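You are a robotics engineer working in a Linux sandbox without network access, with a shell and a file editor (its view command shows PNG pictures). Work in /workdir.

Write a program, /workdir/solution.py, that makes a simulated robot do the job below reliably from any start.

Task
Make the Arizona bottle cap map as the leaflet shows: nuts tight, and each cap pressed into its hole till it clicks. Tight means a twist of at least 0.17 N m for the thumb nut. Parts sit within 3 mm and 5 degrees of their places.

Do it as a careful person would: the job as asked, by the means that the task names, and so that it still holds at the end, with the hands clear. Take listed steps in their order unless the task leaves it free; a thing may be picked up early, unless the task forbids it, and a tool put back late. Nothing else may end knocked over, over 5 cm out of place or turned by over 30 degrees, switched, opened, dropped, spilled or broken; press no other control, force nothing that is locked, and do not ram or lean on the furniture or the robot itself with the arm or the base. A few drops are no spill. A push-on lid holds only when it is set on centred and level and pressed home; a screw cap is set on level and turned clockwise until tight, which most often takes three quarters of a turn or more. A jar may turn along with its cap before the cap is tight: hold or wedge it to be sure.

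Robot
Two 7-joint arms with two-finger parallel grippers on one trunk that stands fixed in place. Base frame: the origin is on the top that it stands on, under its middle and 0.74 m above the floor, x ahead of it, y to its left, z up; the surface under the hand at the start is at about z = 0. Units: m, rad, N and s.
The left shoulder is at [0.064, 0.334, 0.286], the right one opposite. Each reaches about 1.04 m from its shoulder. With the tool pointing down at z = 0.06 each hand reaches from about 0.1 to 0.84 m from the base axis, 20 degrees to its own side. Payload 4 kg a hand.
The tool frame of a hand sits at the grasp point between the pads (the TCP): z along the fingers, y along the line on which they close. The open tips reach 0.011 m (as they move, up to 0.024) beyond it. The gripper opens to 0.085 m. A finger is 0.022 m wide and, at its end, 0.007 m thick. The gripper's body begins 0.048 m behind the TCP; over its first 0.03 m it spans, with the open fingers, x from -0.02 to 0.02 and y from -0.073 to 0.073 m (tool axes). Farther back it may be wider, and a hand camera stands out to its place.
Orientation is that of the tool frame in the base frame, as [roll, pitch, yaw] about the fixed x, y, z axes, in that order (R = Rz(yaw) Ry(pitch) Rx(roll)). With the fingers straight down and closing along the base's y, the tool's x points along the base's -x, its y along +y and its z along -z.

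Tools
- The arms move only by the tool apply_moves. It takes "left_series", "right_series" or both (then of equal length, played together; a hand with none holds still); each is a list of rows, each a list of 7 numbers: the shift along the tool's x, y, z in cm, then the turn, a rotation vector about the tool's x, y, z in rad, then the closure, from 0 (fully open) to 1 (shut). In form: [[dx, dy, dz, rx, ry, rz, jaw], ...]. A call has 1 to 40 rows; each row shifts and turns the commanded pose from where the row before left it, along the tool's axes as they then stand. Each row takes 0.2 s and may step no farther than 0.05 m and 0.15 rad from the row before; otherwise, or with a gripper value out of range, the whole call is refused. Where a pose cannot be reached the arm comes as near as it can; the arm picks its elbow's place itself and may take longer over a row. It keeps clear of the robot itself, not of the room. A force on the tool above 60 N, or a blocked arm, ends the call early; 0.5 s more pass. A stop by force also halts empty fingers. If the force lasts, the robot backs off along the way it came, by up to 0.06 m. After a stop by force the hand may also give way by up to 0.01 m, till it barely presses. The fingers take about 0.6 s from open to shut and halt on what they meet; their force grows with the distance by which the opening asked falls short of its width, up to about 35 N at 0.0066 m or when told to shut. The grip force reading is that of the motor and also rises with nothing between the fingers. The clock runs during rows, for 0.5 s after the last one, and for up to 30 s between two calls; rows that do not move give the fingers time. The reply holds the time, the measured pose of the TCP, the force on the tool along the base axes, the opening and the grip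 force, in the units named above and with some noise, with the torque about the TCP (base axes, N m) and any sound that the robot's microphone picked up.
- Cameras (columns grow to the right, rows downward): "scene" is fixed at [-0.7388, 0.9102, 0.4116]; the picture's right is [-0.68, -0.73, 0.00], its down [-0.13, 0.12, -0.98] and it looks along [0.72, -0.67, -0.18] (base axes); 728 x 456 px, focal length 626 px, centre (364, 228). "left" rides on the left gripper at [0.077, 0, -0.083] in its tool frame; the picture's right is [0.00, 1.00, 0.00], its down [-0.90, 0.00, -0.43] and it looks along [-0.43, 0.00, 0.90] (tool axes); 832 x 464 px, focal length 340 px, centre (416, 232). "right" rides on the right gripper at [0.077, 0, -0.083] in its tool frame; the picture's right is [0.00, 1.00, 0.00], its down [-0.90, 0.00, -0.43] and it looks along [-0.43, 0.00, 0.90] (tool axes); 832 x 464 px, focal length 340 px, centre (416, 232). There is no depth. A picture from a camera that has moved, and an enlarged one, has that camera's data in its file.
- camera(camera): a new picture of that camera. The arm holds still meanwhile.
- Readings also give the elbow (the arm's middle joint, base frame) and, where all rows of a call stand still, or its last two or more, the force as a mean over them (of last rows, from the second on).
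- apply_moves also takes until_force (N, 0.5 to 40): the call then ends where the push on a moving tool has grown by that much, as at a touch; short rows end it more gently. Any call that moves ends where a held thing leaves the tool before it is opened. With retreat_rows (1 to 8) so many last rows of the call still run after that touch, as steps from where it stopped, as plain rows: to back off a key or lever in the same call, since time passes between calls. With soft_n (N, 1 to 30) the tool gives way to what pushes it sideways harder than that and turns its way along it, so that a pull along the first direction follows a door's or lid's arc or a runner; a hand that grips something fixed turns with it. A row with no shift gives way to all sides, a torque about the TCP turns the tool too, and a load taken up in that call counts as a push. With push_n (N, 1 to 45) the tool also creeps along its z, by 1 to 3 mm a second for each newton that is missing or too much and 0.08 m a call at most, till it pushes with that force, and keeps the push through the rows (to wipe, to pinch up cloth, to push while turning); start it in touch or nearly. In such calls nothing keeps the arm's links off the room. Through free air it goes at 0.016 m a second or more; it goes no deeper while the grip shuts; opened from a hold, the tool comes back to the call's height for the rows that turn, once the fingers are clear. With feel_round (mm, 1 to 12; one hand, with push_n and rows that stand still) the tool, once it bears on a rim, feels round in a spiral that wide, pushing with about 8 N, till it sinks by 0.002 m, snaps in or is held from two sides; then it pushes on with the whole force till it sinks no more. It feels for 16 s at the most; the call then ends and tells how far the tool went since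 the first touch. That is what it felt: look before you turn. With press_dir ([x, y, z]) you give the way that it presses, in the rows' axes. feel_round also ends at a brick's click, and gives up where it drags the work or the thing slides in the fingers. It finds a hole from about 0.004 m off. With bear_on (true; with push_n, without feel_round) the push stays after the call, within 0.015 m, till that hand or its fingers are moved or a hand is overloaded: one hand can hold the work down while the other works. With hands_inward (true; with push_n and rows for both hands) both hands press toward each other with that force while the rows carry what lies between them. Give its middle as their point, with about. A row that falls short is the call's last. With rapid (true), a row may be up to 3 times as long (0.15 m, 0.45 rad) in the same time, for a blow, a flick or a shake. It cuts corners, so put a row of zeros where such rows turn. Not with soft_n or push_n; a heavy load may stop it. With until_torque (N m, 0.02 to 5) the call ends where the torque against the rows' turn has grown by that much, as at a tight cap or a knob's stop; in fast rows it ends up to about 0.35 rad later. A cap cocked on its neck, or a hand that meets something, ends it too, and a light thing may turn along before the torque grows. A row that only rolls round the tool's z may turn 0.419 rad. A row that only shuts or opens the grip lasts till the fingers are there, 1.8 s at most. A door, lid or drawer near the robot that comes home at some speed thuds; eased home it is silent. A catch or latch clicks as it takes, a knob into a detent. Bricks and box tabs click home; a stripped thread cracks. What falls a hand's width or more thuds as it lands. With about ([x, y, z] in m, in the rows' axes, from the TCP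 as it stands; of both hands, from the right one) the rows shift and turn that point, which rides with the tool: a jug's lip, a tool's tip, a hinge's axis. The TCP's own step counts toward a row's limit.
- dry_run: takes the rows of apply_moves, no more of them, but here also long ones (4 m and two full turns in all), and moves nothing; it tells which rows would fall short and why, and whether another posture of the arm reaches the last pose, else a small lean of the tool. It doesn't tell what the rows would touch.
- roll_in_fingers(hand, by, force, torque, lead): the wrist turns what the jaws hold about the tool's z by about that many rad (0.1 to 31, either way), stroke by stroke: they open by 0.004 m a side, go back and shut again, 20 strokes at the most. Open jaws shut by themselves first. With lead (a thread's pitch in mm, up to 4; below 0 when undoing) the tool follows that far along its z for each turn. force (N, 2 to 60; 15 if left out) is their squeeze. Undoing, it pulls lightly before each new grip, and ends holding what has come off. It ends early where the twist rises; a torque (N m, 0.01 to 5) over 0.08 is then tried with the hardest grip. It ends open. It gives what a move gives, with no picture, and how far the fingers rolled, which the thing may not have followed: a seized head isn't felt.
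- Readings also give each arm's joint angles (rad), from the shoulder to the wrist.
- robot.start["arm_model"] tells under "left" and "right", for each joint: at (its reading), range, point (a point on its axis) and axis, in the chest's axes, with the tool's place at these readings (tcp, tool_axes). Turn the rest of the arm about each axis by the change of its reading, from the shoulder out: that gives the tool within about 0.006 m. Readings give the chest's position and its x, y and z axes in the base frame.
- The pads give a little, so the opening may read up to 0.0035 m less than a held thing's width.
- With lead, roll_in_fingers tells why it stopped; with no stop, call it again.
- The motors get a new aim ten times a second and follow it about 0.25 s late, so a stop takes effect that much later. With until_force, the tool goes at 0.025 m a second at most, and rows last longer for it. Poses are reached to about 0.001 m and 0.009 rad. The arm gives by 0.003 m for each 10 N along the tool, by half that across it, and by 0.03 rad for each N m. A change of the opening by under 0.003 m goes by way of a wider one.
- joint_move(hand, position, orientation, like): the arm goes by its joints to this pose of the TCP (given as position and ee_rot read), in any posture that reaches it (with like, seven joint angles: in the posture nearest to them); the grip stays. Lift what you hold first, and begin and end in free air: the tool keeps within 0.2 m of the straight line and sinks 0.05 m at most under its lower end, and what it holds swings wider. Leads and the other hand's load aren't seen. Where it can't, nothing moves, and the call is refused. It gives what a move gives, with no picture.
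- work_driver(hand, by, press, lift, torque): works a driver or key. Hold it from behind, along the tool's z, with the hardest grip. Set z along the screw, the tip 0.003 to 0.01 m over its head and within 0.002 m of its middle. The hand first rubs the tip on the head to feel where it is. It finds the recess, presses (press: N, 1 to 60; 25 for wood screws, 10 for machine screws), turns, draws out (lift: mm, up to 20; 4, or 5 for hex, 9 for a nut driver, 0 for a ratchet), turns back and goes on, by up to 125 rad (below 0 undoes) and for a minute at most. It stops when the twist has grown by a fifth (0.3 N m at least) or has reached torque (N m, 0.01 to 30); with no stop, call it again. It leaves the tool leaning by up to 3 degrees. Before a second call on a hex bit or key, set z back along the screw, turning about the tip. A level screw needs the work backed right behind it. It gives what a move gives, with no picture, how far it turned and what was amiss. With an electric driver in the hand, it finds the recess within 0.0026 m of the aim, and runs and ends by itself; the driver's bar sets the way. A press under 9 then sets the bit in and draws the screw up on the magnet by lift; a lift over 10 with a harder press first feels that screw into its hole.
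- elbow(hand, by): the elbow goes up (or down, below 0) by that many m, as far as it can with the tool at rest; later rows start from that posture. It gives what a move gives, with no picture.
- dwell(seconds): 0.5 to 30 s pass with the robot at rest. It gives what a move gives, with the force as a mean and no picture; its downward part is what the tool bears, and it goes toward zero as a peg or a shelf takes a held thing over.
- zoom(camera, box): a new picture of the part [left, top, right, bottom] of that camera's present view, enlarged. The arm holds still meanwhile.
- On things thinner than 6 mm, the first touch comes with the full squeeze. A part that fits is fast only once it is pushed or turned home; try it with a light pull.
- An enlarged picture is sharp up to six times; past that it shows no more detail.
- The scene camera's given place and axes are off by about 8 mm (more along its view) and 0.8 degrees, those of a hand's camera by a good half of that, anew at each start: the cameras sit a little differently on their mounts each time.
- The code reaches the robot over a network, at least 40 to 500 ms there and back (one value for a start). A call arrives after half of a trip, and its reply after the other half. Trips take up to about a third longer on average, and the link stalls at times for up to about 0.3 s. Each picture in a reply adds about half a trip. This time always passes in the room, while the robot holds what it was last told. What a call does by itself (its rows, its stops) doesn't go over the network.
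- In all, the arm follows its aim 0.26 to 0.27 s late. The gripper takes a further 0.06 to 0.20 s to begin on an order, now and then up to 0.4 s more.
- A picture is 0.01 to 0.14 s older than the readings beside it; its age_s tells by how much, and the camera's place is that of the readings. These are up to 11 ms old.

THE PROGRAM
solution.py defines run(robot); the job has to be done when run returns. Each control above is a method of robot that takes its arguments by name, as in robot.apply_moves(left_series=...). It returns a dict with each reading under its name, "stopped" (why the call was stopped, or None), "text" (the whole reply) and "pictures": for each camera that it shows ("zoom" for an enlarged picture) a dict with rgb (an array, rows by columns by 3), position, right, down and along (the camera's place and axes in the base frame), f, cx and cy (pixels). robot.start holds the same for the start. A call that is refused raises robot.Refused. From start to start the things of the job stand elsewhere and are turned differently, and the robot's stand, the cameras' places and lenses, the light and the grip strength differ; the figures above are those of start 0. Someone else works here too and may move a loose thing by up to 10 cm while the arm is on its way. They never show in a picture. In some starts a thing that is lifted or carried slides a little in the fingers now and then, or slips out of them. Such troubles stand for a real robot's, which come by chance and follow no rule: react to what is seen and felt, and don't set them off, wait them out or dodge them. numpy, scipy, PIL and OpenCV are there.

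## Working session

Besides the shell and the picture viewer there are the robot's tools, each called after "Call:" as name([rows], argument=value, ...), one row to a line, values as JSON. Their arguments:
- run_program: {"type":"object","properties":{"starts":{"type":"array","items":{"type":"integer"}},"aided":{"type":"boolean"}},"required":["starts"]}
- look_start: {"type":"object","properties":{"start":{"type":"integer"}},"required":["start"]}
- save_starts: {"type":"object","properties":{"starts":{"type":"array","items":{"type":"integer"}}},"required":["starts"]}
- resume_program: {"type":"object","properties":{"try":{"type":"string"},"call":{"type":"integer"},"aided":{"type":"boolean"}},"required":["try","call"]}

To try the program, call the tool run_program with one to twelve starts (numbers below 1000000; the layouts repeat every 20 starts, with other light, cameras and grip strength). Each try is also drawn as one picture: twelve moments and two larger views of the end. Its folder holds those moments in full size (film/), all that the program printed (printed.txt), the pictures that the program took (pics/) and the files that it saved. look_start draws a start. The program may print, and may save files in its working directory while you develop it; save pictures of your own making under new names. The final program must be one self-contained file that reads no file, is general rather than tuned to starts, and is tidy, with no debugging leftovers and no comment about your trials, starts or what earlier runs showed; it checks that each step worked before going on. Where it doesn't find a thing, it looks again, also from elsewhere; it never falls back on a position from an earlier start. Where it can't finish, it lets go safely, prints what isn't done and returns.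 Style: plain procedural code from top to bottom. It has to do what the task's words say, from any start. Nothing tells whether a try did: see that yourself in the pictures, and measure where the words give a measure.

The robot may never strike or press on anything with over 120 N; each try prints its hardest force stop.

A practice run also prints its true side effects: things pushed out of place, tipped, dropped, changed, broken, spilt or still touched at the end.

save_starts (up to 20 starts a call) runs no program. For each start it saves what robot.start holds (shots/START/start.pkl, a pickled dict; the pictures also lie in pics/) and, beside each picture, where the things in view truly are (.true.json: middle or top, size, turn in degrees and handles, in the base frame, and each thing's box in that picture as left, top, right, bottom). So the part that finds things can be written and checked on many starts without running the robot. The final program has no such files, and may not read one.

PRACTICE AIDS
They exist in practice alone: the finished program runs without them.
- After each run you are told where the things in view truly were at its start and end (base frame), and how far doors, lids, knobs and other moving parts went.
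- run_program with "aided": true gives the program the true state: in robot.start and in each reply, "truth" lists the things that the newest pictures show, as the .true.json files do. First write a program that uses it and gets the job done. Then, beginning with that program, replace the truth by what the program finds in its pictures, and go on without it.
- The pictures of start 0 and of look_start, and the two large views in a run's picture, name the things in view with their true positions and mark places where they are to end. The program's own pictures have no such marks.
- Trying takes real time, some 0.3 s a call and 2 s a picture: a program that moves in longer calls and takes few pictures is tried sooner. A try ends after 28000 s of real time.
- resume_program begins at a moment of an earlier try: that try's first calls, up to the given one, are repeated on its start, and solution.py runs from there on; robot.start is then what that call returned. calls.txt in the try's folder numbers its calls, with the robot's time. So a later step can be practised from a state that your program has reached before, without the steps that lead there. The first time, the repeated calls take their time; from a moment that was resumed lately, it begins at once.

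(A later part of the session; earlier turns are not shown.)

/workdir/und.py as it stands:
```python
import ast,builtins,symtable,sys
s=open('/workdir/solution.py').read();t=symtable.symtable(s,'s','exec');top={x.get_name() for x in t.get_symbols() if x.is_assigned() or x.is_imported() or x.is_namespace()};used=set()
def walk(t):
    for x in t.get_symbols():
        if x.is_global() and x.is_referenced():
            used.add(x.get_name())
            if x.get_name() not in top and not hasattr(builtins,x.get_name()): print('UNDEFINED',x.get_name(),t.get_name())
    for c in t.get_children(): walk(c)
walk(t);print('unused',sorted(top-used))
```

```bash
cd /workdir && cat src/k_plan.py
```

```text
# ---------------------------------------------------------------- planning grips

def rate(hand, tcp, tool, opening, closed, but=None, hover=HOVER):
    """The cost of working at each tool pose, coming down from above, and the posture to come from."""
    cost = np.full(len(tcp), np.inf)
    above = np.zeros((len(tcp), 7))
    balls = np.vstack([finger_balls(width) for width in (opening, (opening + closed) / 2, closed)])
    fingers = np.minimum(finger_clearance(tcp, tool, balls, but), finger_clearance(tcp + hover * UP, tool, balls, but))
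    for swing in (0.0, 0.5, -0.5):
        tried = np.flatnonzero((fingers > 0.0005) & (cost > 0.8))
        if not len(tried):
            break
        total, gaps = 0, np.inf
        for height in (0, hover):
            joints, awkward = postures(hand, tcp[tried] + height * UP, tool[tried], swing)
            gaps = np.minimum(gaps, clearance(hand, joints, opening, REST[other_hand(hand)]))
            total = total + awkward / 2
        total = np.where(gaps > 0.004, total + 50 * np.maximum(0, 0.025 - gaps), np.inf)
        better = total < cost[tried]
        cost[tried[better]], above[tried[better]] = total[better], joints[better]
    return cost + 400 * np.maximum(0, 0.002 - fingers), above


def cheapest(hand, tcp, tool, opening, closed, extra=0.0, but=None, hover=HOVER):
    """The best of several tool poses for one hand."""
    cost, above = rate(hand, tcp, tool, opening, closed, but, hover)
    cost = cost + extra + 0.06 * np.abs(above - joints_of(hand)).max(1)
    i = cost.argmin()
    return {"cost": cost[i], "hand": hand, "tcp": tcp[i], "tool": tool[i], "above": above[i],
            "opening": opening, "index": i}


def corner_poses(kind, corner, side, lean, sign):
    """Tool poses that bring a lower corner of the pads, the back one for a positive sign, to a point."""
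    tool = tool_axes(side, lean)
    return corner + 0.011 * sign[:, None] * tool[:, :, 0] - tip_reach(2 * SIZE[kind][0]) * tool[:, :, 2], tool


def sides_of(part):
    axis = part["axis"]
    return SIDES if abs(axis[2]) > 0.97 else np.arctan2(axis[1], axis[0]) + np.array([0, np.pi])


def side_grips(part, leans):
    """Tool poses that take a part across its round side, and a cap across its rim."""
    kind, middle = part["kind"], part["centre"]
    side, lean = (v.ravel() for v in np.meshgrid(sides_of(part), leans))
    inset = np.sign(lean) * np.interp(np.abs(lean), [0.17, 0.45, 0.8, 1.05], [0.010, 0.005, 0, -0.003])
    if kind == "cap":
        middle, depth = middle - SIZE[kind][1] / 2 * part["axis"], np.interp(np.abs(lean), [0, 0.26], [0.0031, 0.0053])
    else:
        depth = min(half_height(kind, part["axis"]) - TIPS_ABOVE_FOOT[kind], 0.007, middle[2] - support(middle) - 0.002)
    return corner_poses(kind, middle - np.outer(depth, UP) - inset[:, None] * heading(side), side, lean, np.sign(lean))


def skirt_grips(cap):
    """Tool poses that take a cap whose rim lies on something: only the corners of the pads hold on its sloping skirt."""
    side, sign = (v.ravel() for v in np.meshgrid(sides_of(cap), (1, -1)))
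    corner = cap["centre"] - 0.002 * cap["axis"] - 0.001 * sign[:, None] * heading(side)
    return corner_poses("cap", corner, side, sign * SKIRT_LEAN - np.arcsin(heading(side) @ cap["axis"]), sign)


def face_grips(part):
    """Tool poses that pinch the upper half of a part that stands on its edge by its two faces."""
    radius, height = SIZE[part["kind"]]
    side, lean = (v.ravel() for v in np.meshgrid(sides_of(part) + np.pi / 2, LEANS[:5]))
    tool, middle = tool_axes(side, lean), part["centre"] - 0.4 * radius * part["axis"][2] * part["axis"] * [1, 1, 0]
    middle[2] = max(middle[2], support(middle) + 0.002)
    return middle - tip_reach(height) * tool[:, :, 2], tool


def grips(part, leans):
    """The kinds of grip that suit a part, each with its tool poses, its cost, the opening asked for, and the widths that it may hold."""
    kind, (radius, height) = part["kind"], SIZE[part["kind"]]
    squeeze, give = (RIM_SQUEEZE, 0.0016) if kind == "cap" else (0.0, 0.003)
    found = [("side", side_grips(part, leans), 0.0, squeeze, (2 * radius - give, 2 * radius + 0.0032))]
    if len(leans) > 1 and kind == "cap" and part["axis"][2] > 0.8:
        found.append(("skirt", skirt_grips(part), 1.5, SKIRT_SQUEEZE, (2 * radius - 0.0062, 2 * radius - 0.003)))
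    if len(leans) > 1 and abs(part["axis"][2]) < 0.55:
        found.append(("face", face_grips(part), 2.0, 0.0, (height - 0.0045, height + 0.0025)))
    return [dict(zip(("way", "poses", "cost", "squeeze", "widths"), grip)) for grip in found]


def upright_lean(kind, axis):
    """The lean of the tool at which a part stands upright, for its axis in the tool frame. A spacer has no wrong end."""
    ends = 2 if kind == "spacer" else 1
    return wrap(ends * (np.arctan2(axis[..., 0], -axis[..., 2]) - LEAN_RANGE.mean())) / ends + LEAN_RANGE.mean()


def tilt_cost(tilt, most):
    """The cost of setting a part down at a tilt; from beyond most it would not end upright."""
    return 2 * np.maximum(0, np.abs(tilt) - 0.2) + 5 * (np.abs(tilt) > most)


def plan_grip(hand, part, grip, leans, onward, relay, whim=0.0):
    """The best pose for a grip. onward is the cost of putting the part on its seat at each lean, relay that of setting it down first."""
    kind, (tcp, tool) = part["kind"], grip["poses"]
    nudges = NUDGES if len(leans) > 1 else NUDGES[:1]
    extra = np.repeat(300 * np.abs(nudges).sum(1), len(tcp)) + grip["cost"]
    tcp = np.vstack([tcp + along * np.cross(UP, tool[:, :, 1]) + up * UP for along, up in nudges])
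    tool = np.tile(tool, (len(nudges), 1, 1))
    if grip["way"] == "face":
        width, direct, indirect = SIZE[kind][1] + 0.004, np.full(len(tcp), np.inf), relay
    else:
        width, needed = 2 * SIZE[kind][0], upright_lean(kind, part["axis"] @ tool)
        off = np.abs(needed[:, None] - leans)
        direct = np.where(off.min(1) < 0.1, onward[off.argmin(1)], np.inf)
        indirect = relay + tilt_cost(needed - np.clip(needed, *LEAN_RANGE), WIPE_TILTS[1] - 0.1)
    extra += np.minimum(direct, indirect) + 0.8 * np.abs(lean_of(tool)) + world["random"].uniform(0, whim, len(tcp))
    plan = cheapest(hand, tcp, tool, width + 0.012, width, extra, part)
    return dict(plan, part=part, grip=grip, direct=(direct < indirect)[plan["index"]])


def put_costs(hand, kind, seat, leans):
    """The cost of putting a part on its seat, for each lean of the tool. A nut is turned from straight above."""
    width = 2 * SIZE[kind][0]
    tcp, tool = side_grips({"kind": kind, "centre": seat + 0.01 * (kind == "cap") * UP, "axis": UP}, leans)
    costs = rate(hand, tcp, tool, width + 0.008, width)[0].reshape(len(leans), -1).min(1)
    return np.where((leans == 0) | (kind != "nut"), costs + 0.15 * (not at_rest(other_hand(hand))), np.inf)


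def held_lean():
    """The lean of the tool at which the held part stands upright."""
    lean = upright_lean(kind_of(world["held"]["name"]), world["held"]["turn"][:, 2])
    return lean if abs(lean) > 0.07 else 0.0


def lowest_of_hand(tool):
    """How far the hand reaches below the centre of the held part, for each of some tool axes."""
    held = world["held"]
    opening = reading(held["hand"], "gripper_width") + 0.008
    balls = np.vstack([finger_balls(opening), finger_balls(opening - 0.008), hand_balls(opening)])
    return -(carried(balls, -tool @ held["centre"], tool)[..., 2] - balls[:, 3]).min(1)


def plan_put(seat):
    """How to put the held part upright on its seat, or as near above it as the fingers allow."""
    held = world["held"]
    kind = kind_of(held["name"])
    width, tool = 2 * SIZE[kind][0], tool_axes(SIDES, held_lean())
    short = np.maximum(0, support(seat) + 0.002 + lowest_of_hand(tool) - seat[2])
    tcp = seat + np.outer(short, UP) - tool @ held["centre"]
    plan = cheapest(held["hand"], tcp, tool, width + 0.008, width, hover=SEAT_HOVER[kind])
    if np.isinf(plan["cost"]):
        raise Trouble(f"the {held['name']} part cannot be put in its place with this grip")
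    return plan


def plan_above(tips, width, hover, hands=HANDS, but=None):
    """How to bring the finger tips, so far apart, straight down to a point."""
    tcp = np.tile(tips + tip_reach(width) * UP, (len(SIDES), 1))
    plans = [cheapest(hand, tcp, tool_axes(SIDES), width + 0.008, width, 0.15 * (not at_rest(other_hand(hand))), but, hover)
             for hand in hands]
    plan = min(plans, key=lambda plan: plan["cost"])
    if np.isinf(plan["cost"]):
        raise Trouble(f"no hand can get above {np.round(tips, 2)}")
    return plan


def best_grip(name, seat, misses, whim):
    """The plan for taking the next part: straight from above where that goes well, else with any lean.

    A part that has strayed onto the plaque comes first, since it is in the way there. A grip that has missed costs more."""
    parts = [part for part in world["loose"] if part["name"] == name]
    parts = [part for part in parts if from_block(part["centre"] * [1, 1, 0], *world["blocks"]["plaque"]) < 0] or parts
    for leans in (LEANS[:1], LEANS):
        onward = {hand: put_costs(hand, kind_of(name), seat, leans) for hand in HANDS}
        relay = RELAY_COST + min(2, *(costs[0] for costs in onward.values()))
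        plans = [plan_grip(hand, part, dict(grip, cost=grip["cost"] + 1.25 * misses.count(grip["way"])), leans, onward[hand], relay, whim)
                 for part in parts for grip in grips(part, leans) for hand in HANDS]
        best = min(plans, key=lambda plan: plan["cost"])
        if best["cost"] < RELAY_COST - 0.5:
            break
    return best


def free_spots(on_pegs):
    """Clear and level places at the height of their floor, or the empty pegs."""
    if on_pegs:
        return [np.append(at[:2], top) for at, _, top in world["posts"]["pegs"] if not is_taken(at, 0.025)]
    spots = level_grid((0.14, -0.46), (0.52, world["map"][1] + 0.1), 0.015, 0).reshape(-1, 3)
    spots[:, 2] = support(spots)
    around = spots[:, None] + np.vstack([radius * heading(SIDES) for radius in (0.008, 0.016, 0.024, 0.032)]) + 0.005 * UP
    level = (support(around) == spots[:, 2:]).all(1) & (spots[:, 2] <= PLAQUE_TOP)
    return list(spots[level & (from_kit(around).min(1) > 0.004) & (from_room(spots) > 0.04)])


def set_down_tools(kind, axis):
    """Tool axes in which to set down a part that has an axis in the tool frame, and the tilt that it then has."""
    if abs(axis[1]) > 0.7:
        roll = Rotation.from_rotvec([-np.sign(axis[1]) * FACE_ROLL, 0, 0]).as_matrix()
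        return tool_axes(SIDES) @ roll, np.full(len(SIDES), np.pi / 2 - FACE_ROLL)
    needed = upright_lean(kind, axis)
    leans = np.clip(needed, *LEAN_RANGE) * (np.array([1, 0.9, 0.75, 0.55]) if abs(needed) > 0.4 else np.ones(1))
    side, lean = (v.ravel() for v in np.meshgrid(SIDES, leans))
    return tool_axes(side, lean), np.abs(needed - lean)


def ways_down(kind, axis, on_pegs):
    """For a part with an axis in the tool frame: tool axes, its tilts, its centres from the spot, the wipes that lead there, and costs.

    A cap turns about the line between the fingers, so wiping its lower edge across a peg brings it toward upright."""
    tool, tilt = set_down_tools(kind, axis)
    axes, lowest = tool @ axis, 0.002 + lowest_of_hand(tool)
    if on_pegs:
        radius, height = SIZE[kind]
        centres = np.outer(np.minimum(radius * np.sin(tilt), WIPE_HEIGHT), UP) + height / 2 * axes
        lifts = np.maximum(0, lowest + TRAY_TOP - PEG_TOP - centres[:, 2])
        wipes = -WIPE_LENGTH * unit(axes * [1, 1, 0]) * (tilt > WIPE_TILTS[0])[:, None]
        costs = tilt_cost(tilt, WIPE_TILTS[1]) + 5 * np.clip(tilt - 1.5, 0, 0.4)
    else:
        centres = np.outer([half_height(kind, one) for one in axes], UP)
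        lifts, wipes, costs = np.maximum(0, lowest - centres[:, 2]), 0 * axes, 2 + tilt_cost(tilt, 1.17)
    return tool, tilt, centres + np.outer(lifts, UP), wipes, costs + 150 * lifts


def plans_to_set_down(seat):
    """Plans for setting the held part down as upright as may be, where it can be taken again for its seat; the best first."""
    held = world["held"]
    hand, kind, axis = held["hand"], kind_of(held["name"]), held["turn"][:, 2]
    width, onward = reading(hand, "gripper_width"), {name: put_costs(name, kind, seat, LEANS[:1]) for name in HANDS}
    plans = []
    for on_pegs in (True, False) if kind == "cap" and abs(axis[1]) < 0.7 else (False,):
        tool, tilt, centres, wipes, costs = ways_down(kind, axis, on_pegs)
        spots = sorted(free_spots(on_pegs), key=lambda spot: np.linalg.norm(spot[:2] - [0.33, seat[1] - 0.15]))
        for spot in spots[::max(1, len(spots) // 20)]:
            tcp = spot + centres - tool @ held["centre"]
            at_end = rate(hand, tcp, tool, width + 0.01, width)[0] if wipes.any() else 0
            plan = cheapest(hand, tcp - wipes, tool, width + 0.01, width, costs + at_end / 2)
            if np.isfinite(plan["cost"]):
                part = {"name": held["name"], "kind": kind, "centre": spot + half_height(kind, UP) * UP, "axis": UP}
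                clear_of_floor = dict(part, centre=spot + 0.01 * UP)
                again = min(plan_grip(name, clear_of_floor, grips(clear_of_floor, LEANS[:1])[0], LEANS[:1], onward[name], 6)["cost"]
                            for name in HANDS)
                cost = plan["cost"] + min(again, 6) + 2 * np.linalg.norm(plan["tcp"] - pose_of(hand)[0])
                plans.append(dict(plan, part=part, tilt=tilt[plan["index"]], wipe=wipes[plan["index"]], cost=cost))
    return sorted(plans, key=lambda plan: plan["cost"])


def plan_roll(plan):
    """The posture above a nut from which the hand can roll clockwise the farthest, and that angle."""
    hand = plan["hand"]
    joints = np.tile(postures(hand, plan["tcp"][None], plan["tool"][None], plan["above"][2])[0], (55, 1))
    _, axes, _, tool = forward(hand, joints[0])
    joints[:, 6] = np.linspace(-2.7, 2.7, 55) * np.sign(axes[0, 6] @ tool[0, :, 2])
    gaps = clearance(hand, joints, plan["opening"], REST[other_hand(hand)])
    _, first, last = max((min(gaps[first:last + 1].min(), 0.018) * 250 + 0.1 * (last - first) - 0.02 * abs(first + last - 54), first, last)
                         for first in range(55) for last in range(first + 8, min(first + 37, 55)))
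    return np.append(plan["above"][:6], joints[first, 6]), 0.1 * (last - first)
```

```bash
cd /workdir && cat src/l_hold.py
```

```text
# ---------------------------------------------------------------- taking and holding parts

def go_above(plan):
    make_room(plan["hand"])
    if not world["held"]:
        set_jaws(plan["hand"], plan["opening"])
    travel(plan["hand"], plan["above"])


def hold(hand, name, centre, turn, balls):
    """Note where a thing sits in the hand; balls (x, y, z, radius) cover it in its own frame."""
    tcp, tool = pose_of(hand)
    centre, turn = (centre - tcp) @ tool, tool.T @ turn
    world["held"] = {"hand": hand, "name": name, "centre": centre, "turn": turn,
                     "balls": [(*(centre + turn @ ball[:3]), ball[3]) for ball in np.array(balls, float)]}


def let_go(hand, opening, height=HOVER):
    """Open the fingers and draw them upward, square to the line on which they close."""
    world["held"] = None
    set_jaws(hand, opening)
    tcp, tool = pose_of(hand)
    slide(hand, tcp + height * unit(UP - tool[2, 1] * tool[:, 1]), step=0.02)


def forget(part):
    world["loose"] = [other for other in world["loose"] if other is not part]


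def look_again(hand, part):
    """See a part anew from above it. Gives it as it is now where that is as it was, else None."""
    forget(part)
    seen = identify([snap(hand, part["centre"], 0.085)], part["centre"], 0.006, [part["name"]], part)
    if seen and is_same(seen, part):
        world["loose"].append(seen)
        return seen
    return None


def pick(part, plan):
    """Go down around a part, grip it and lift it. Tells whether the hand has it."""
    hand, tcp, tool, grip = plan["hand"], plan["tcp"], plan["tool"], plan["grip"]
    settle(hand, tcp + 0.022 * UP, tool)
    if slide(hand, tcp, tool, step=0.003, until_force=4)["stopped"] and pose_of(hand)[0][2] > tcp[2] + 0.002:
        lift(hand, HOVER - 0.01)
        return False
    settle(hand, tcp, tool)
    set_jaws(hand, grip["squeeze"])
    raised = 0.005 * (grip["way"] == "skirt")
    if raised:
        lift(hand, raised, step=0.00025)
    if is_empty(hand) or not grip["widths"][0] < reading(hand, "gripper_width") < grip["widths"][1]:
        let_go(hand, plan["opening"])
        return False
    forget(part)
    at, tool = pose_of(hand)
    across, centre = tool[:, 1], part["centre"] + 0.6 * raised * UP
    pinched = across * (part["axis"] @ across)
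    hold(hand, part["name"], centre + across * ((at - centre) @ across),
         with_axis(unit(pinched if grip["way"] == "face" else part["axis"] - pinched)), [(0, 0, 0, SIZE[part["kind"]][0] + 0.002)])
    try:
        lift(hand, 0.012, step=0.003)
    except Trouble:
        world["lost at"].pop()
        world["loose"].append(part)
        let_go(hand, plan["opening"], HOVER - 0.012)
        return False
    lift(hand, HOVER - 0.012)
    return True


def refit_held():
    """See how the part sits between the fingers, since it may have slid."""
    held = world["held"]
    tcp, tool = pose_of(held["hand"])
    view = in_tool_frame(snap(held["hand"], tcp + tool @ held["centre"], 0.055))
    outline, slack = part_outline(kind_of(held["name"])), np.array([0.001, 0.0004, 0.001, 0.02, 0.06, 1e-4])
    fits = []
    for sunk, tipped in ((0, 0), (0.004, 0), (0, 0.4), (0, -0.4), (0.004, 0.4), (0.004, -0.4)):
        centre, turn, score = fit_outline([view], outline, held["centre"] - sunk * UP @ tool,
                                          Rotation.from_rotvec([0, tipped, 0]).as_matrix() @ held["turn"], slack, (0.003, 0.0015, 0.0008))
        fits.append((score - 0.04 * bool(sunk or tipped), centre, turn))
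    score, centre, turn = max(fits, key=lambda fit: fit[0])
    if score > 0.25:
        held.update(centre=centre, turn=turn)


def go_above_any(plans):
    """Go above the first of some plans to which there is a free way, and give that plan."""
    for plan in plans:
        with suppress(NoWay):
            go_above(plan)
            return plan
    raise Trouble("there is no free place within reach")


def set_down(seat):
    """Set the held part down so that it can be taken anew."""
    refit_held()
    plan = go_above_any(plans_to_set_down(seat))
    hand, tcp, tool = plan["hand"], plan["tcp"], plan["tool"]
    settle(hand, tcp + 0.014 * UP, tool)
    if plan["wipe"].any():
        slide(hand, tcp, tool, step=0.002, until_force=3)
        settle(hand, tcp, tool)
        world["held"] = None
        slide(hand, tcp + plan["wipe"], tool, step=0.0015, until_force=8)
        tcp = pose_of(hand)[0] - 0.0025 * UP
    slide(hand, tcp - 0.0015 * UP, tool, step=0.0015, until_force=3)
    if plan["tilt"] < 0.3:
        world["loose"].append(plan["part"])
    else:
        world["lost at"].append(plan["part"]["centre"])
    let_go(hand, plan["opening"])
    if plan["wipe"].any():
        locate_tray()


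def hand_above(point, but=None):
    """Bring a hand straight above a point, unless one is there, and tell which."""
    for hand in HANDS:
        tcp, tool = pose_of(hand)
        if np.linalg.norm((tcp - point)[:2]) < 0.02 and 0.04 < tcp[2] - point[2] < 0.09 and tool[2, 2] < -0.995:
            return hand
    plan = plan_above(point, 0.0, 0.035, but=but)
    go_above(plan)
    return plan["hand"]


def touch(hand, point, force):
    """Press the shut finger tips down on a point, and tell the height at which they meet that force."""
    tool, tcp = tool_axes(side_of(pose_of(hand)[1])), point + tip_reach(0) * UP
    set_jaws(hand, 0.0)
    settle(hand, tcp + 0.008 * UP, tool)
    slide(hand, tcp - (0.003 + 0.0004 * force) * UP, tool, step=0.001, until_force=force)
    return pose_of(hand)[0][2] - tip_reach(0)


def drag(part, aside, way):
    """Draw a part along under the finger tips, which bear on its top so far aside of its middle."""
    top = part["centre"] + aside + half_height(part["kind"], -part["axis"]) * UP
    hand = hand_above(top, part)
    touch(hand, top - 0.002 * UP, 2)
    play(hand, np.zeros((5, 6)), push_n=DRAG_PUSH)
    slide(hand, pose_of(hand)[0] + way, step=0.001, push_n=DRAG_PUSH)
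    lift(hand, 0.04)


def draw_clear(part):
    """Draw a part that cannot be gripped toward where there is the most room; out of a hole, by its high side."""
    ways = heading(SIDES)
    places = part["centre"] + 0.025 * ways
    room = from_kit(places[:, None] + 0.02 * ways + 0.002 * UP, part).min(1) + 0.1 * np.minimum(from_room(places), 0.1)
    high = unit(-part["axis"] * [1, 1, 0] * np.sign(part["axis"][2]))
    if from_holes(part["centre"]) < 0.012:
        room += ways @ high
    way = ways[(room + world["random"].uniform(0, 0.002, len(ways))).argmax()]
    forget(part)
    world["lost at"].append(part["centre"] + 0.02 * way)
    drag(part, 0.005 * (way if is_level(part) else high), 0.025 * way)


def fetch(name, seat):
    """Get a part into a hand that can put it on its seat, setting it down on the way where one grip cannot do both."""
    misses, unseen = [], None
    for tries in range(20):
        find_missing(name)
        plan = best_grip(name, seat, misses, 0.15 * tries)
        thought = plan["part"]
        if np.isinf(plan["cost"]) or len(misses) == 4:
            misses = []
            draw_clear(thought)
            continue
        try:
            go_above(plan)
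        except NoWay:
            misses.append(plan["grip"]["way"])
            continue
        part = look_again(plan["hand"], thought)
        if part is None and unseen and is_same(thought, unseen):
            part = thought
            world["loose"].append(part)
        if part is None:
            unseen = thought
            world["lost at"].append(thought["centre"])
        elif not pick(part, dict(plan, tcp=plan["tcp"] + part["centre"] - thought["centre"])):
            misses.append(plan["grip"]["way"])
        elif plan["direct"]:
            return plan["hand"]
        else:
            misses = []
            set_down(seat)
    raise Trouble(f"no {name} part could be picked up")


def poise(seat, height, most_change):
    """Hold the part upright at a height above its seat, and give the tool pose that puts it on the seat."""
    held = world["held"]
    hand, (_, tool) = held["hand"], pose_of(held["hand"])
    settle(hand, seat + height * UP - tool @ held["centre"], tool)
    refit_held()
    if abs(held_lean() - lean_of(tool)) > most_change:
        raise Trouble(f"the {held['name']} part sits aslant in the fingers")
    tool = tool_axes(side_of(tool), held_lean())
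    return seat - tool @ held["centre"], tool


def lower_on_stud(seat, most_change, most_short):
    """Lower the held part over a stud to within most_short of its seat, trying a little to each side where it stops sooner."""
    hand, name = world["held"]["hand"], world["held"]["name"]
    entry = STUD_TOP + SIZE[name][1] / 2 + 0.0025 - seat[2]
    tcp, tool = poise(seat, entry + 0.0055, most_change)
    for shift in (0 * UP, 0 * UP, *0.0011 * heading(SIDES[::6]), *0.0022 * heading(SIDES[3::6])):
        settle(hand, tcp + shift + entry * UP, tool)
        slide(hand, tcp + shift - 0.003 * UP, tool, step=0.001, until_force=4)
        if pose_of(hand)[0][2] - tcp[2] < most_short:
            return
        lift(hand, tcp[2] + entry - pose_of(hand)[0][2])
    raise Trouble(f"the {name} does not go onto its stud")


def lower_to_hole(seat):
    """Bring the held cap as low over its hole as the fingers allow."""
    hand = world["held"]["hand"]
    tcp, tool = poise(seat, 0.018, 0.3)
    tcp[2] += max(0.003, MAP_TOP + 0.0008 + lowest_of_hand(tool[None])[0] - seat[2])
    slide(hand, tcp, tool, step=0.002, until_force=2)
    if pose_of(hand)[0][2] > tcp[2] + 0.002:
        raise Trouble("something lies in the cap's way")
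    settle(hand, tcp, tool)
```

```bash
cd /workdir && cat src/m_steps.py src/y_begin.py src/z_main.py dev2.py
```

```text
# ---------------------------------------------------------------- the steps of the leaflet

def mark_fitted(name, place):
    world["fitted"].append((name, place))
    world.update({"clicked": False, "lost at": []})
    set_map(world["map"])


def find_stud(hand, place):
    """Shift the map by where a close picture shows one of its studs, unless the held part hides it."""
    top, (tcp, tool) = placed(world["map"], STUDS[place], STUD_TOP), pose_of(hand)
    if from_segment(tcp + tool @ world["held"]["centre"], present_view(hand)["at"], top) < 0.016:
        return
    centre, _, score = fit_outline([snap(hand, top - 0.005 * UP, 0.04)], lambda eye: bare_stud(eye, place), top, np.eye(3),
                                   np.array([0.003, 0.003, 1e-6, 1e-6, 1e-6, 1e-6]), (0.003, 0.0015, 0.0008, 0.0005))
    if score < 0.2:
        raise Trouble("a stud is not where it was")
    set_map(world["map"] + [*(centre - top)[:2], 0])


def follow_map(hand):
    """Correct the map's pose by the cutout's holes in the hand's picture."""
    pose, score = fit_board([snap(hand)], cutout_outline, world["map"], MAP_TOP)
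    if score < 0.2:
        raise Trouble("the map is not where it was")
    set_map(pose)


def seen_on_seat(view, name, place):
    """The part as a close picture shows it about upright at its seat, or None. A nut may be high on its stud, a cap beside its hole."""
    seated = {"name": name, "kind": kind_of(name), "centre": seat_of(name, place), "axis": UP}
    if seated["kind"] == "cap":
        part = make_out(view, seated["centre"], DRAW_REACH, [name], dict(seated, centre=seated["centre"] + 0.001 * UP))
        return part if part and part["axis"][2] > 0.88 else None
    fits = [fit_part([view], dict(seated, centre=seated["centre"] + height * UP)) for height in ((0, 0.0035, 0.007) if name == "nut" else (0,))]
    part = max(fits, key=lambda fit: fit["score"])
    return part if part["score"] > 0.23 and np.linalg.norm((part["centre"] - seated["centre"])[:2]) < 0.005 else None


def fell_on_seat(name, place):
    """A part that has gone astray, where it lies at its very seat, or None."""
    return seen_on_seat(close_up(seat_of(name, place), 0.075), name, place) if name in missing() else None


def fit_spacer(name, place):
    if not fell_on_seat(name, place):
        hand = fetch(name, seat_of(name, place))
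        go_above(plan_put(seat_of(name, place)))
        find_stud(hand, place)
        lower_on_stud(seat_of(name, place), 0.2, 0.003)
        let_go(hand, 0.028, 0.05)
        if not seen_on_seat(snap(hand, seat_of(name, place)), name, place):
            world["lost at"].append(seat_of(name, place))
            raise Trouble("the spacer is not on its stud")
    mark_fitted(name, place)


def plan_cutout():
    """A hand, and two holes for its fingers, that serve both where the cutout lies and on the map."""
    centre, turn = world["cutout"]
    clear = max(STUD_TOP, world["blocks"]["cutout"][2] + 0.003)
    plans = []
    for first, second in [pair[::order] for pair in HOLE_PAIRS for order in (1, -1)]:
        line = HOLES[second] - HOLES[first]
        apart, tool = np.linalg.norm(line), tool_axes(np.arctan2(line[1], line[0]) + np.pi / 2)
        opening = apart - 0.0094
        tcp = np.append(HOLES[first] + line / 2, tip_reach(opening))
        at = centre + turn @ tcp
        at[2] = max(at[2], support(at) + tcp[2]) + 0.004 + 0.04 * np.hypot(*turn[2, :2])
        extra = 25 * np.linalg.norm(tcp[:2] - CUTOUT_BALANCE) + 0.3 * (apart < 0.05) + world["random"].uniform(0, 0.2)
        for hand in HANDS:
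            take = cheapest(hand, at[None], (turn @ tool)[None], opening, opening)
            put = cheapest(hand, placed(world["map"], tcp[None, :2], clear + tcp[2]),
                           (about_z(world["map"][2]) @ tool)[None], apart, apart)
            plans.append(dict(take, cost=take["cost"] + put["cost"] + extra, grip=(tcp, tool), put=put))
    best = min(plans, key=lambda plan: plan["cost"])
    if np.isinf(best["cost"]):
        raise Trouble("no hand can carry the cutout to the plaque")
    return best


def take_cutout(plan):
    """Put the fingers through two holes, pinch the wood between them and lift the cutout."""
    hand, opening = plan["hand"], plan["opening"]
    go_above(plan)
    centre, turn, score = fit_cutout(snap(hand), *world["cutout"], (0.004, 0.002, 0.001))
    if score < 0.3:
        raise Trouble("the cutout is not where it was")
    tcp, tool = centre + turn @ plan["grip"][0], turn @ plan["grip"][1]
    settle(hand, tcp - 0.007 * tool[:, 2], tool)
    slide(hand, tcp + 0.0062 * tool[:, 2], tool, step=0.001, until_force=3)
    if (pose_of(hand)[0] - tcp) @ tool[:, 2] < 0.004:
        raise Trouble("the fingers do not go into the cutout's holes")
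    set_jaws(hand, opening - 0.004)
    slide(hand, tcp + 0.011 * tool[:, 2], tool, step=0.001, until_force=3)
    set_jaws(hand, 0.0)
    if abs(reading(hand, "gripper_width") - (opening - 0.0075)) > 0.005:
        let_go(hand, opening)
        raise Trouble("the fingers do not hold the cutout")
    hold(hand, "cutout", centre, turn, [(x, y, 0, 0.016) for x in np.linspace(-0.085, 0.085, 7) for y in np.linspace(-0.104, 0.104, 8)])
    slide(hand, np.array([*tcp[:2], max(centre[2] + 0.045, 0.095) + plan["grip"][0][2]]), about_z(flat_pose(centre, turn)[2]) @ plan["grip"][1], step=0.008)
    del world["blocks"]["cutout"]


def lower_cutout(pose, top, height):
    """Lower the held cutout level to a pose, and tell how far above it stopped."""
    held = world["held"]
    hand = held["hand"]
    for look in (True, False):
        tool = about_z(pose[2]) @ held["turn"].T
        tcp = np.append(pose[:2], top) - tool @ held["centre"]
        settle(hand, tcp + height * UP, tool)
        if look:
            centre, turn, score = fit_cutout(in_tool_frame(snap(hand)), held["centre"], held["turn"], (0.004, 0.002, 0.001))
            held.update({"centre": centre, "turn": turn} if score > 0.3 else {})
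    slide(hand, tcp - 0.004 * UP, tool, step=0.001, until_force=6)
    return pose_of(hand)[0][2] - tcp[2]


def fit_cutout_on_studs(name, place):
    locate_cutout()
    locate_map()
    plan = plan_cutout()
    hand = plan["hand"]
    try:
        take_cutout(plan)
        travel(hand, plan["put"]["above"])
        if lower_cutout(world["map"], MAP_TOP, 0.025) > 0.003:
            lift(hand, HOVER - 0.015)
            travel(hand, plan["above"])
            pose = world["blocks"]["rest"][0]
            lower_cutout(pose, CUTOUT_TOP_ON_REST, 0.025)
            let_go(hand, plan["opening"] - 0.001)
            set_cutout(np.append(pose[:2], CUTOUT_TOP_ON_REST), about_z(pose[2]))
            raise Trouble("the cutout does not go onto the studs")
    finally:
        if world["lost at"] and "cutout" not in world["blocks"]:
            set_cutout(np.append(world["lost at"].pop()[:2], STUD_TOP), world["cutout"][1])
    let_go(hand, plan["opening"] - 0.001, 0.09)
    centre, turn, score = fit_cutout(snap(hand), np.append(world["map"][:2], MAP_TOP), about_z(world["map"][2]), (0.004, 0.002, 0.001))
    set_cutout(centre, turn)
    if score < 0.3 or abs(centre[2] - MAP_TOP) > 0.003 or turn[2, 2] < 0.999:
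        raise Trouble("the cutout does not lie flat on the spacers")
    mark_fitted(name, place)


def roll(hand, angle, step, sink, **options):
    """Roll the tool clockwise about its z, sinking as it does."""
    count = int(abs(angle) / step) + 1
    return play(hand, [[0, 0, sink / count, 0, 0, angle / count]] * count, **options)


def twist(hand, opening, angle, step, torque):
    """One stroke on the nut between the fingers: grip, roll, let go and roll back. Tells whether it met that torque."""
    _, start = pose_of(hand)
    set_jaws(hand, opening)
    if reading(hand, "gripper_width") < NUT_WIDTH - 0.0018:
        raise Trouble("the nut is not between the fingers")
    stopped = roll(hand, angle, step, angle * THREAD_PITCH / (2 * np.pi), until_torque=torque)["stopped"]
    set_jaws(hand, NUT_WIDTH + 0.009)
    tcp, tool = pose_of(hand)
    rolled = angle / 2 + wrap(Rotation.from_matrix(start.T @ tool).as_rotvec()[2] - angle / 2)
    roll(hand, -rolled, 0.41, tcp[2] - NUT_GRIP_HEIGHT)
    return "torque" in (stopped or "")


def screw_down(hand, stroke):
    """Run the nut down its stud with a moderate grip, then tighten it slowly with the hardest, to well past what is asked."""
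    set_jaws(hand, 0.0)
    moderate = NUT_WIDTH - 0.0066 * min(1, RUNNING_SQUEEZE / max(reading(hand, "grasp_force"), 1))
    for count in range(int(75 / stroke)):
        seated = twist(hand, moderate, stroke, 0.3, 0.11) or count * stroke > 45
        if seated and twist(hand, 0.0, 0.8, 0.025, TIGHT):
            if not twist(hand, 0.0, 0.8, 0.025, TIGHT + 0.1):
                twist(hand, 0.0, 0.8, 0.025, TIGHT + 0.1)
            return
    raise Trouble("the nut does not get tight")


def fit_nut(name, place):
    on_stud = fell_on_seat(name, place)
    hands = HANDS if on_stud else [fetch(name, seat_of(name, place))]
    plan = plan_above(seat_of(name, place) - 0.002 * UP, 2 * SIZE[name][0], SEAT_HOVER[name], hands)
    hand, (above, stroke) = plan["hand"], plan_roll(plan)
    go_above(dict(plan, above=above))
    follow_map(hand)
    if on_stud:
        tcp, tool = np.append(seat_of(name, place)[:2], NUT_GRIP_HEIGHT), tool_axes(side_of(pose_of(hand)[1]))
        settle(hand, tcp + 0.025 * UP, tool)
        slide(hand, tcp, tool, step=0.003, until_force=4)
    else:
        find_stud(hand, place)
        lower_on_stud(seat_of(name, place), 0.1, 0.0078)
    world["held"] = None
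    world["lost at"].append(seat_of(name, place))
    screw_down(hand, stroke)
    let_go(hand, 0.036, 0.05)
    follow_map(hand)
    top = seat_of(name, place) + SIZE[name][1] / 2 * UP
    if abs(touch(hand, top, 3) - top[2]) > 0.0015:
        raise Trouble("the nut is not screwed down")
    lift(hand, 0.05)
    mark_fitted(name, place)


def look_at_cap(name, place):
    """The cap that lies at a hole, and the way from the middle of its rim to that of the hole."""
    looked_from = [joints_of(hand) for hand in HANDS]
    hand = hand_above(seat_of(name, place) + SIZE["cap"][1] / 2 * UP)
    if world["asked opening"][hand] < CAP_RELEASE:
        set_jaws(hand, CAP_RELEASE)
    if np.abs(joints_of(hand) - looked_from[HANDS.index(hand)]).max() > 0.05:
        follow_map(hand)
    cap = seen_on_seat(snap(hand, seat_of(name, place), 0.075), name, place)
    if not cap:
        raise Trouble("the cap does not lie at its hole")
    return cap, (seat_of(name, place) - cap["centre"] + SIZE["cap"][1] / 2 * cap["axis"]) * [1, 1, 0]


def press_home(name, place):
    """Press a cap into its hole till it clicks. One that lies off or aslant is first drawn there by its rear, which holds it level."""
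    top = seat_of(name, place) + SIZE["cap"][1] / 2 * UP
    for tries in range(5):
        cap, way = look_at_cap(name, place)
        if cap["axis"][2] < 0.99 or np.linalg.norm(way) > (0.0012 if tries else 0.0022):
            drag(cap, -0.007 * unit(way), way)
            cap, way = look_at_cap(name, place)
        if cap["axis"][2] > 0.99 and np.linalg.norm(way) < 0.0028:
            hand = hand_above(top)
            height = touch(hand, top, 30 if tries and not world["clicked"] else 18)
            lift(hand, 0.04)
            if world["clicked"] or tries and -0.0025 < height - top[2] < -0.0004:
                return
    world["loose"].append(cap)
    raise Trouble("the cap does not go home in its hole")


def fit_cap(name, place):
    if not fell_on_seat(name, place):
        hand = fetch(name, seat_of(name, place))
        go_above(plan_put(seat_of(name, place)))
        follow_map(hand)
        lower_to_hole(seat_of(name, place))
        world["clicked"] = False
        let_go(hand, CAP_RELEASE, 0.035)
    world["lost at"].append(seat_of(name, place))
    press_home(name, place)
    mark_fitted(name, place)


def begin(robot):
    """Start with cautious guesses for the room, until it has been seen."""
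    world.clear()
    world.update({"robot": robot, "reply": robot.start, "asked opening": dict.fromkeys(HANDS, FULL_OPEN),
                  "mount": {hand: np.zeros(6) for hand in HANDS}, "blocks": {}, "posts": {"pegs": [], "map": []},
                  "blocked": {hand: [] for hand in HANDS}, "loose": [], "held": None, "fitted": [], "lost at": [], "clicked": False, "random": np.random.default_rng(0),
                  "back wall": 0.635, "side wall": -0.475, "sill end": 0.155,
                  "leaflet": (np.array([0.40, 0.05, 0.0]), 0.35)})
    world["bases"] = {hand: np.array(robot.start["arm_model"][hand]["point"][0][:2]) for hand in HANDS}


def rise():
    """Draw both hands up and back, clear of the work."""
    for hand in HANDS:
        x, y, z = pose_of(hand)[0]
        slide(hand, np.array([min(x, 0.42), max(y, -0.34), max(z, 0.35)]))


# ---------------------------------------------------------------- the job

def back_off(seat):
    """After trouble: raise the hands from the work, and set down a part that is still held."""
    for hand in HANDS:
        if pose_of(hand)[0][2] < 0.1:
            if not world["held"] and not is_empty(hand):
                set_jaws(hand, min(reading(hand, "gripper_width") + 0.008, FULL_OPEN))
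            lift(hand, 0.05)
    if world["held"] and world["held"]["name"] != "cutout":
        set_down(seat)


def attempt(label, step, *arguments, recover=None, tries=10):
    """Do a step; where it goes wrong, recover and try anew."""
    for count in range(tries):
        try:
            if count and recover:
                recover()
            return step(*arguments)
        except Missing:
            raise
        except Trouble as trouble:
            print(f"{label}: {trouble}")
    raise Trouble(f"{label} went wrong too often")


def assemble():
    """The leaflet's steps in their order. Within one, places near the tray come first, so that caps cross few open holes."""
    steps = {"spacer": fit_spacer, "cutout": fit_cutout_on_studs, "nut": fit_nut}
    for group in (("spacer",), ("cutout",), ("nut",), ("white", "red", "yellow"), ("blue",)):
        for name, place in sorted((step for step in STEPS if step[0] in group), key=lambda step: seat_of(*step)[1]):
            attempt(f"{name} {place + 1}", steps.get(name, fit_cap), name, place,
                    recover=lambda: (back_off(seat_of(name, place)), locate_map()))


def withdraw():
    """Leave both hands empty and clear of the work."""
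    back_off(np.array([0.33, 0.0, MAP_TOP]))
    for hand in HANDS:
        make_room(hand)


def run(robot):
    begin(robot)
    try:
        attempt("survey", survey, tries=3)
        assemble()
    except Trouble as trouble:
        print("Stopped:", trouble)
    try:
        attempt("withdrawing", withdraw, tries=3)
    except Trouble as trouble:
        print("Stopped:", trouble)
    left = [f"{name} {place + 1}" for name, place in STEPS if (name, place) not in world["fitted"]]
    print("Not done: " + ", ".join(left) if left else "The map is finished.")

# ======== dev logging (not part of the final program)
import pickle,builtins,functools,time,traceback,copy
np.set_printoptions(precision=4,suppress=True,linewidth=200)
LOG=open('log.txt','w');DEV={'n':0,'depth':0,'meta':{}}
def log(*a): builtins.print('%4d %6.1f '%(DEV['n'],world['reply']['clock'])+'. '*DEV['depth']+' '.join(map(str,a)),file=LOG,flush=True)
def print(*a,**k):
    if not k: log('PRINT',*a)
    builtins.print(*a,**k)
def brief(x):
    if isinstance(x,dict):
        if 'rgb' in x: return 'V%d'%x['picture'].get('n',0)
        if 'above' in x: return 'plan(%s %.2f lean %.0f side %.0f tcp %s%s)'%(x['hand'],x['cost'],np.degrees(np.arcsin(x['tool'][2,0])),np.degrees(np.arctan2(x['tool'][1,0],x['tool'][0,0])),x['tcp'],' INDIRECT'*(not x.get('direct',True))+(' '+x['grip']['way'] if isinstance(x.get('grip'),dict) else ' tilt %.0f%s'%(np.degrees(x['tilt']),' WIPE'*int(x['wipe'].any())) if 'tilt' in x else ''))
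        if 'kind' in x: return '%s(%s%s %.2f)'%(x.get('name',x['kind']),x['centre'],'' if x['axis'][2]>.9999 else x['axis'].round(2),x.get('score',0))
        if 'turn' in x: return 'held(%s %s ax %s)'%(x['name'],x['centre'],x['turn'][:,2].round(3))
        return '{}'
    if isinstance(x,np.ndarray): return str(x) if x.size<8 else ('z'+str(x[:,2].round(3)) if x.shape==(3,3) else 'A%d'%len(x))
    if isinstance(x,(list,tuple)): return '['+','.join(map(brief,x))+']' if len(x)<6 else 'L%d'%len(x)
    if isinstance(x,(float,np.floating)): return '%.4f'%x
    return '' if callable(x) else str(x)
def traced(name,enter=False,after=None):
    f=globals()[name]
    def w(*a,**k):
        if enter: log('>',name,*map(brief,a))
        DEV['depth']+=enter
        try: r=f(*a,**k)
        finally: DEV['depth']-=enter
        if not enter or r is not None or after: log('<' if enter else '=',name,*([] if enter or name=='go_above_any' else map(brief,a)),'->',brief(r),after() if after else '')
        return r
    globals()[name]=w
for _n in 'survey calibrate inspect locate_map locate_cutout fit_spacer fit_cutout_on_studs fit_nut fit_cap set_down back_off screw_down take_cutout overview lower_on_stud lower_to_hole press_home drag draw_clear'.split(): traced(_n,True)
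traced('refit_held',False,lambda:brief(world['held']))
traced('fit_mount',False,lambda:world['mount'])
traced('find_room',False,lambda:(world['leaflet'],world['side wall'],world['back wall']))
traced('find_stud',False,lambda:world['map'])
traced('list_caps',False,lambda:Counter(p['name'] for p in world['loose']))
for _n in 'identify make_out look_at_cap best_grip go_above_any plan_roll plan_cutout pick poise lower_cutout touch seen_on_seat plan_put fit_board fit_cutout'.split(): traced(_n)
class Counting:
    def __init__(s,r): s.r=r; s.start=r.start; s.Refused=r.Refused
    def __getattr__(s,name):
        def w(**k):
            if world.get('reply',{}).get('clock',0)>DEV.get('cap',1900): raise RuntimeError('dev time cap')
            DEV['n']+=1; r=getattr(s.r,name)(**k)
            for p in r.get('pictures',{}).values():
                p['n']=DEV['n']; h=k.get('camera')
                if h:
                    st={a:b for a,b in world.items() if a not in('robot','random','reply')}; st['reply']={a:b for a,b in world['reply'].items() if a not in('pictures','truth')}
                    META.write(pickle.dumps((DEV['n'],h,{a:b for a,b in p.items() if a!='rgb'},st,r.get('truth')))); META.flush()
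            if name in('apply_moves','joint_move','roll_in_fingers'):
                h=k.get('hand') or('left' if 'left_series' in k else 'right'); rows=k.get(h+'_series',[0,0]); heard=[l for l in r['text'].split('\n') if 'heard' in l]
                CALLS.write('%d %.1f %s %s %d p %s F %s M %s w %.4f g %.1f j %s %s %s\n'%(DEV['n'],r['clock'],name[0],h[0],len(rows),r[h+'_position'],r[h+'_contact_force'],r[h+'_moment'],r[h+'_gripper_width'],r[h+'_grasp_force'],np.round(r[h+'_joint angles'],2).tolist(),r['stopped'] or '',heard or ''));CALLS.flush()
                if heard or (r['stopped'] and 'as much as was asked' not in r['stopped']) or 'until_torque' in k or (len(rows)==1 and r[h+'_grasp_force']>3 and r[h+'_gripper_width']>.005 and not np.any(rows[0][:6])):
                    log('  !',h[0],'z',r[h+'_position'][2],'F',r[h+'_contact_force'],'Mz',r[h+'_moment'][2],'w',r[h+'_gripper_width'],'g',r[h+'_grasp_force'],(r['stopped'] or '')[:110],heard or '')
            return r
        return w
META=open('meta.pk','wb');CALLS=open('moves.txt','w');_run=run
def run(robot):
    t0=time.time()
    try: _run(Counting(robot))
    except Exception: log('CRASH',traceback.format_exc()); builtins.print(traceback.format_exc()[-600:])
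    log('END real %.0f cpu %.0f'%(time.time()-t0,time.process_time()))
```

```bash
cd /workdir && cp -r src old/src_041 && sed -i "s/DEV.get('cap',1900)/DEV.get('cap',3200)/" dev2.py && sed -i "s/drag draw_clear'.split()/drag draw_clear locate_tray'.split()/" dev2.py && ./mk.sh && python3 und.py; ./mk.sh src/z_main.py dev2.py && echo built; cat lv2.sh lv3.sh; cat t33.py | head -60; df -h /workdir | tail -1
```

```text
unused ['run']
built
#!/bin/bash
# brief log: lv2.sh dir from to
./lv.sh $1 $2 $3 | grep -v "fit_board\|> inspect\|> locate_map\|> back_off\|> overview\|< overview\|< inspect\|identify.*-> None" | sed -E 's/^ ?([0-9]+) [0-9.]+ [. ]*/\1 /; s/identify (V[0-9]+) .* -> /id \1 /; s/best_grip .* -> /grip /; s/= pick .* -> /pick /; s/Mz [-.0-9]+ //; s/stopped.*left the tool.*/LEFT/; s/= //; s/tcp //' | cut -c1-${W:-130}
#!/bin/bash
# very brief log: lv3.sh dir from to
W=400 ./lv2.sh $1 $2 $3 | grep -v "identify\|seen_on_seat\|make_out.*-> None\|poise\|refit_held\|plan_put\|find_stud\|> lower_\|! . z .* g [0-9.]* *$\|> press_home\|> screw_down\|plan_roll\|fit_cutout \[\|fit_cutout V\|torque" | sed -E 's/make_out (V[0-9]+) .* -> /see /; s/look_at_cap [a-z]+ [0-9]+ -> /cap /; s/! . z .* \[.heard: (.*)\]/\1/; s/> drag [a-z]*\(.*\) /drag /; s/touch [a-z]+ \[[^]]*\] /touch /; s/plan\(//; s/go_above_any *->/down/; s/ ! . z .*LEFT.*//; s/PRINT .*slipped.*/SLIP/' | grep -v "^[0-9]* *$" | grep -v "^[0-9]* cap \|pick True\|SLIP\|touch 2 \|snap.$" | sed -E "s/ side -?[0-9]+ \[[^]]*\]//; s/\[-0. -0. -1.\]/DOWN/; s/> set_down.*//; s/> draw_clear.*/CLEAR/; s/INDIRECT/I/; s/([.][0-9]{3})[0-9]/\1/g" | grep -v "^[0-9]* *$" | cut -c1-${W:-110} | tr '\n' '|' | sed 's/ *|/|/g; s/|\([0-9]* > fit_\)/\n\1/g'; echo
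# replay identify / seen_on_seat of logged runs with the present code
from data import *
import re,sys,time
from multiprocessing import Pool
F=lambda s:np.array(s.split(),float)
def part(s):
    m=re.match(r'(\w+)\(\[([^]]*)\](?:\[([^]]*)\])? ([-\d.]+)\)',s.strip())
    return m and dict(name=m[1],kind=g['kind_of'](m[1]),centre=F(m[2]),axis=g['unit'](F(m[3])) if m[3] else g['UP'],score=float(m[4]))
def show(p): return p and '%s%s%s %.2f'%(p['name'],p['centre'],'' if p['axis'][2]==1 else p['axis'].round(2),p['score'])
def one(a):
    d,l=a;l,old=l.split(' -> ');old=part(old)
    m=re.search(r'identify \[?V(\d+)\]? \[([^]]*)\] ([\d.]+) \[([^]]*)\](.*)',l)
    if m:
        n=int(m[1]);v=at(g,d,n);former=part(m[5]);mode='again' if former else 'inspect'
        if mode not in MODES: return
        new=g['identify']([v],F(m[2]),.006 if former else float(m[3]),m[4].split(','),former)
    else:
        m=re.search(r'seen_on_seat V(\d+) (\w+) (\d+)',l);n=int(m[1]);mode='seat'
        if m[2] in('nut','spacer') or mode not in MODES: return
        v=at(g,d,n);c=g['seat_of'](m[2],int(m[3]))
        new=g['identify']([v],c,.024,[m[2]],dict(name=m[2],kind='cap',centre=c+[0,0,.001],axis=g['UP']))
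    same=(not old and not new) or bool(old and new and np.linalg.norm(old['centre']-new['centre'])<.002 and abs(old['axis']@new['axis'])>.99 and (old['name'] in('cap',new['name'])))
    T=[t for t in (meta(d)[n][4] or []) if np.linalg.norm(np.subtract(t['centre'],(new or old or dict(centre=9))['centre']))<.02]
    return mode,same,'%s %s %d old %s new %s T %s'%(mode,d,n,show(old),show(new),[(t['name'][:6],t['centre'],t['tilt']) for t in T][:1])
if __name__=='__main__':
    g=load_src();cv2.setNumThreads(1);MODES=sys.argv[1].split(',')
    A=[(d.split('/')[-1],l.strip()) for d in sorted(glob.glob('runs/'+sys.argv[2])) for l in open(d+'/log.txt') if re.search('= (identify|seen_on_seat)',l)]
    R=[r for r in Pool(2).map(one,A,8) if r]
    for m,s,t in R:
        if not s: print(t)
    print({m:(sum(r[1] for r in R if r[0]==m),sum(r[0]==m for r in R)) for m in MODES})
/dev/vda        252G  6.6G   75G   9% /
```

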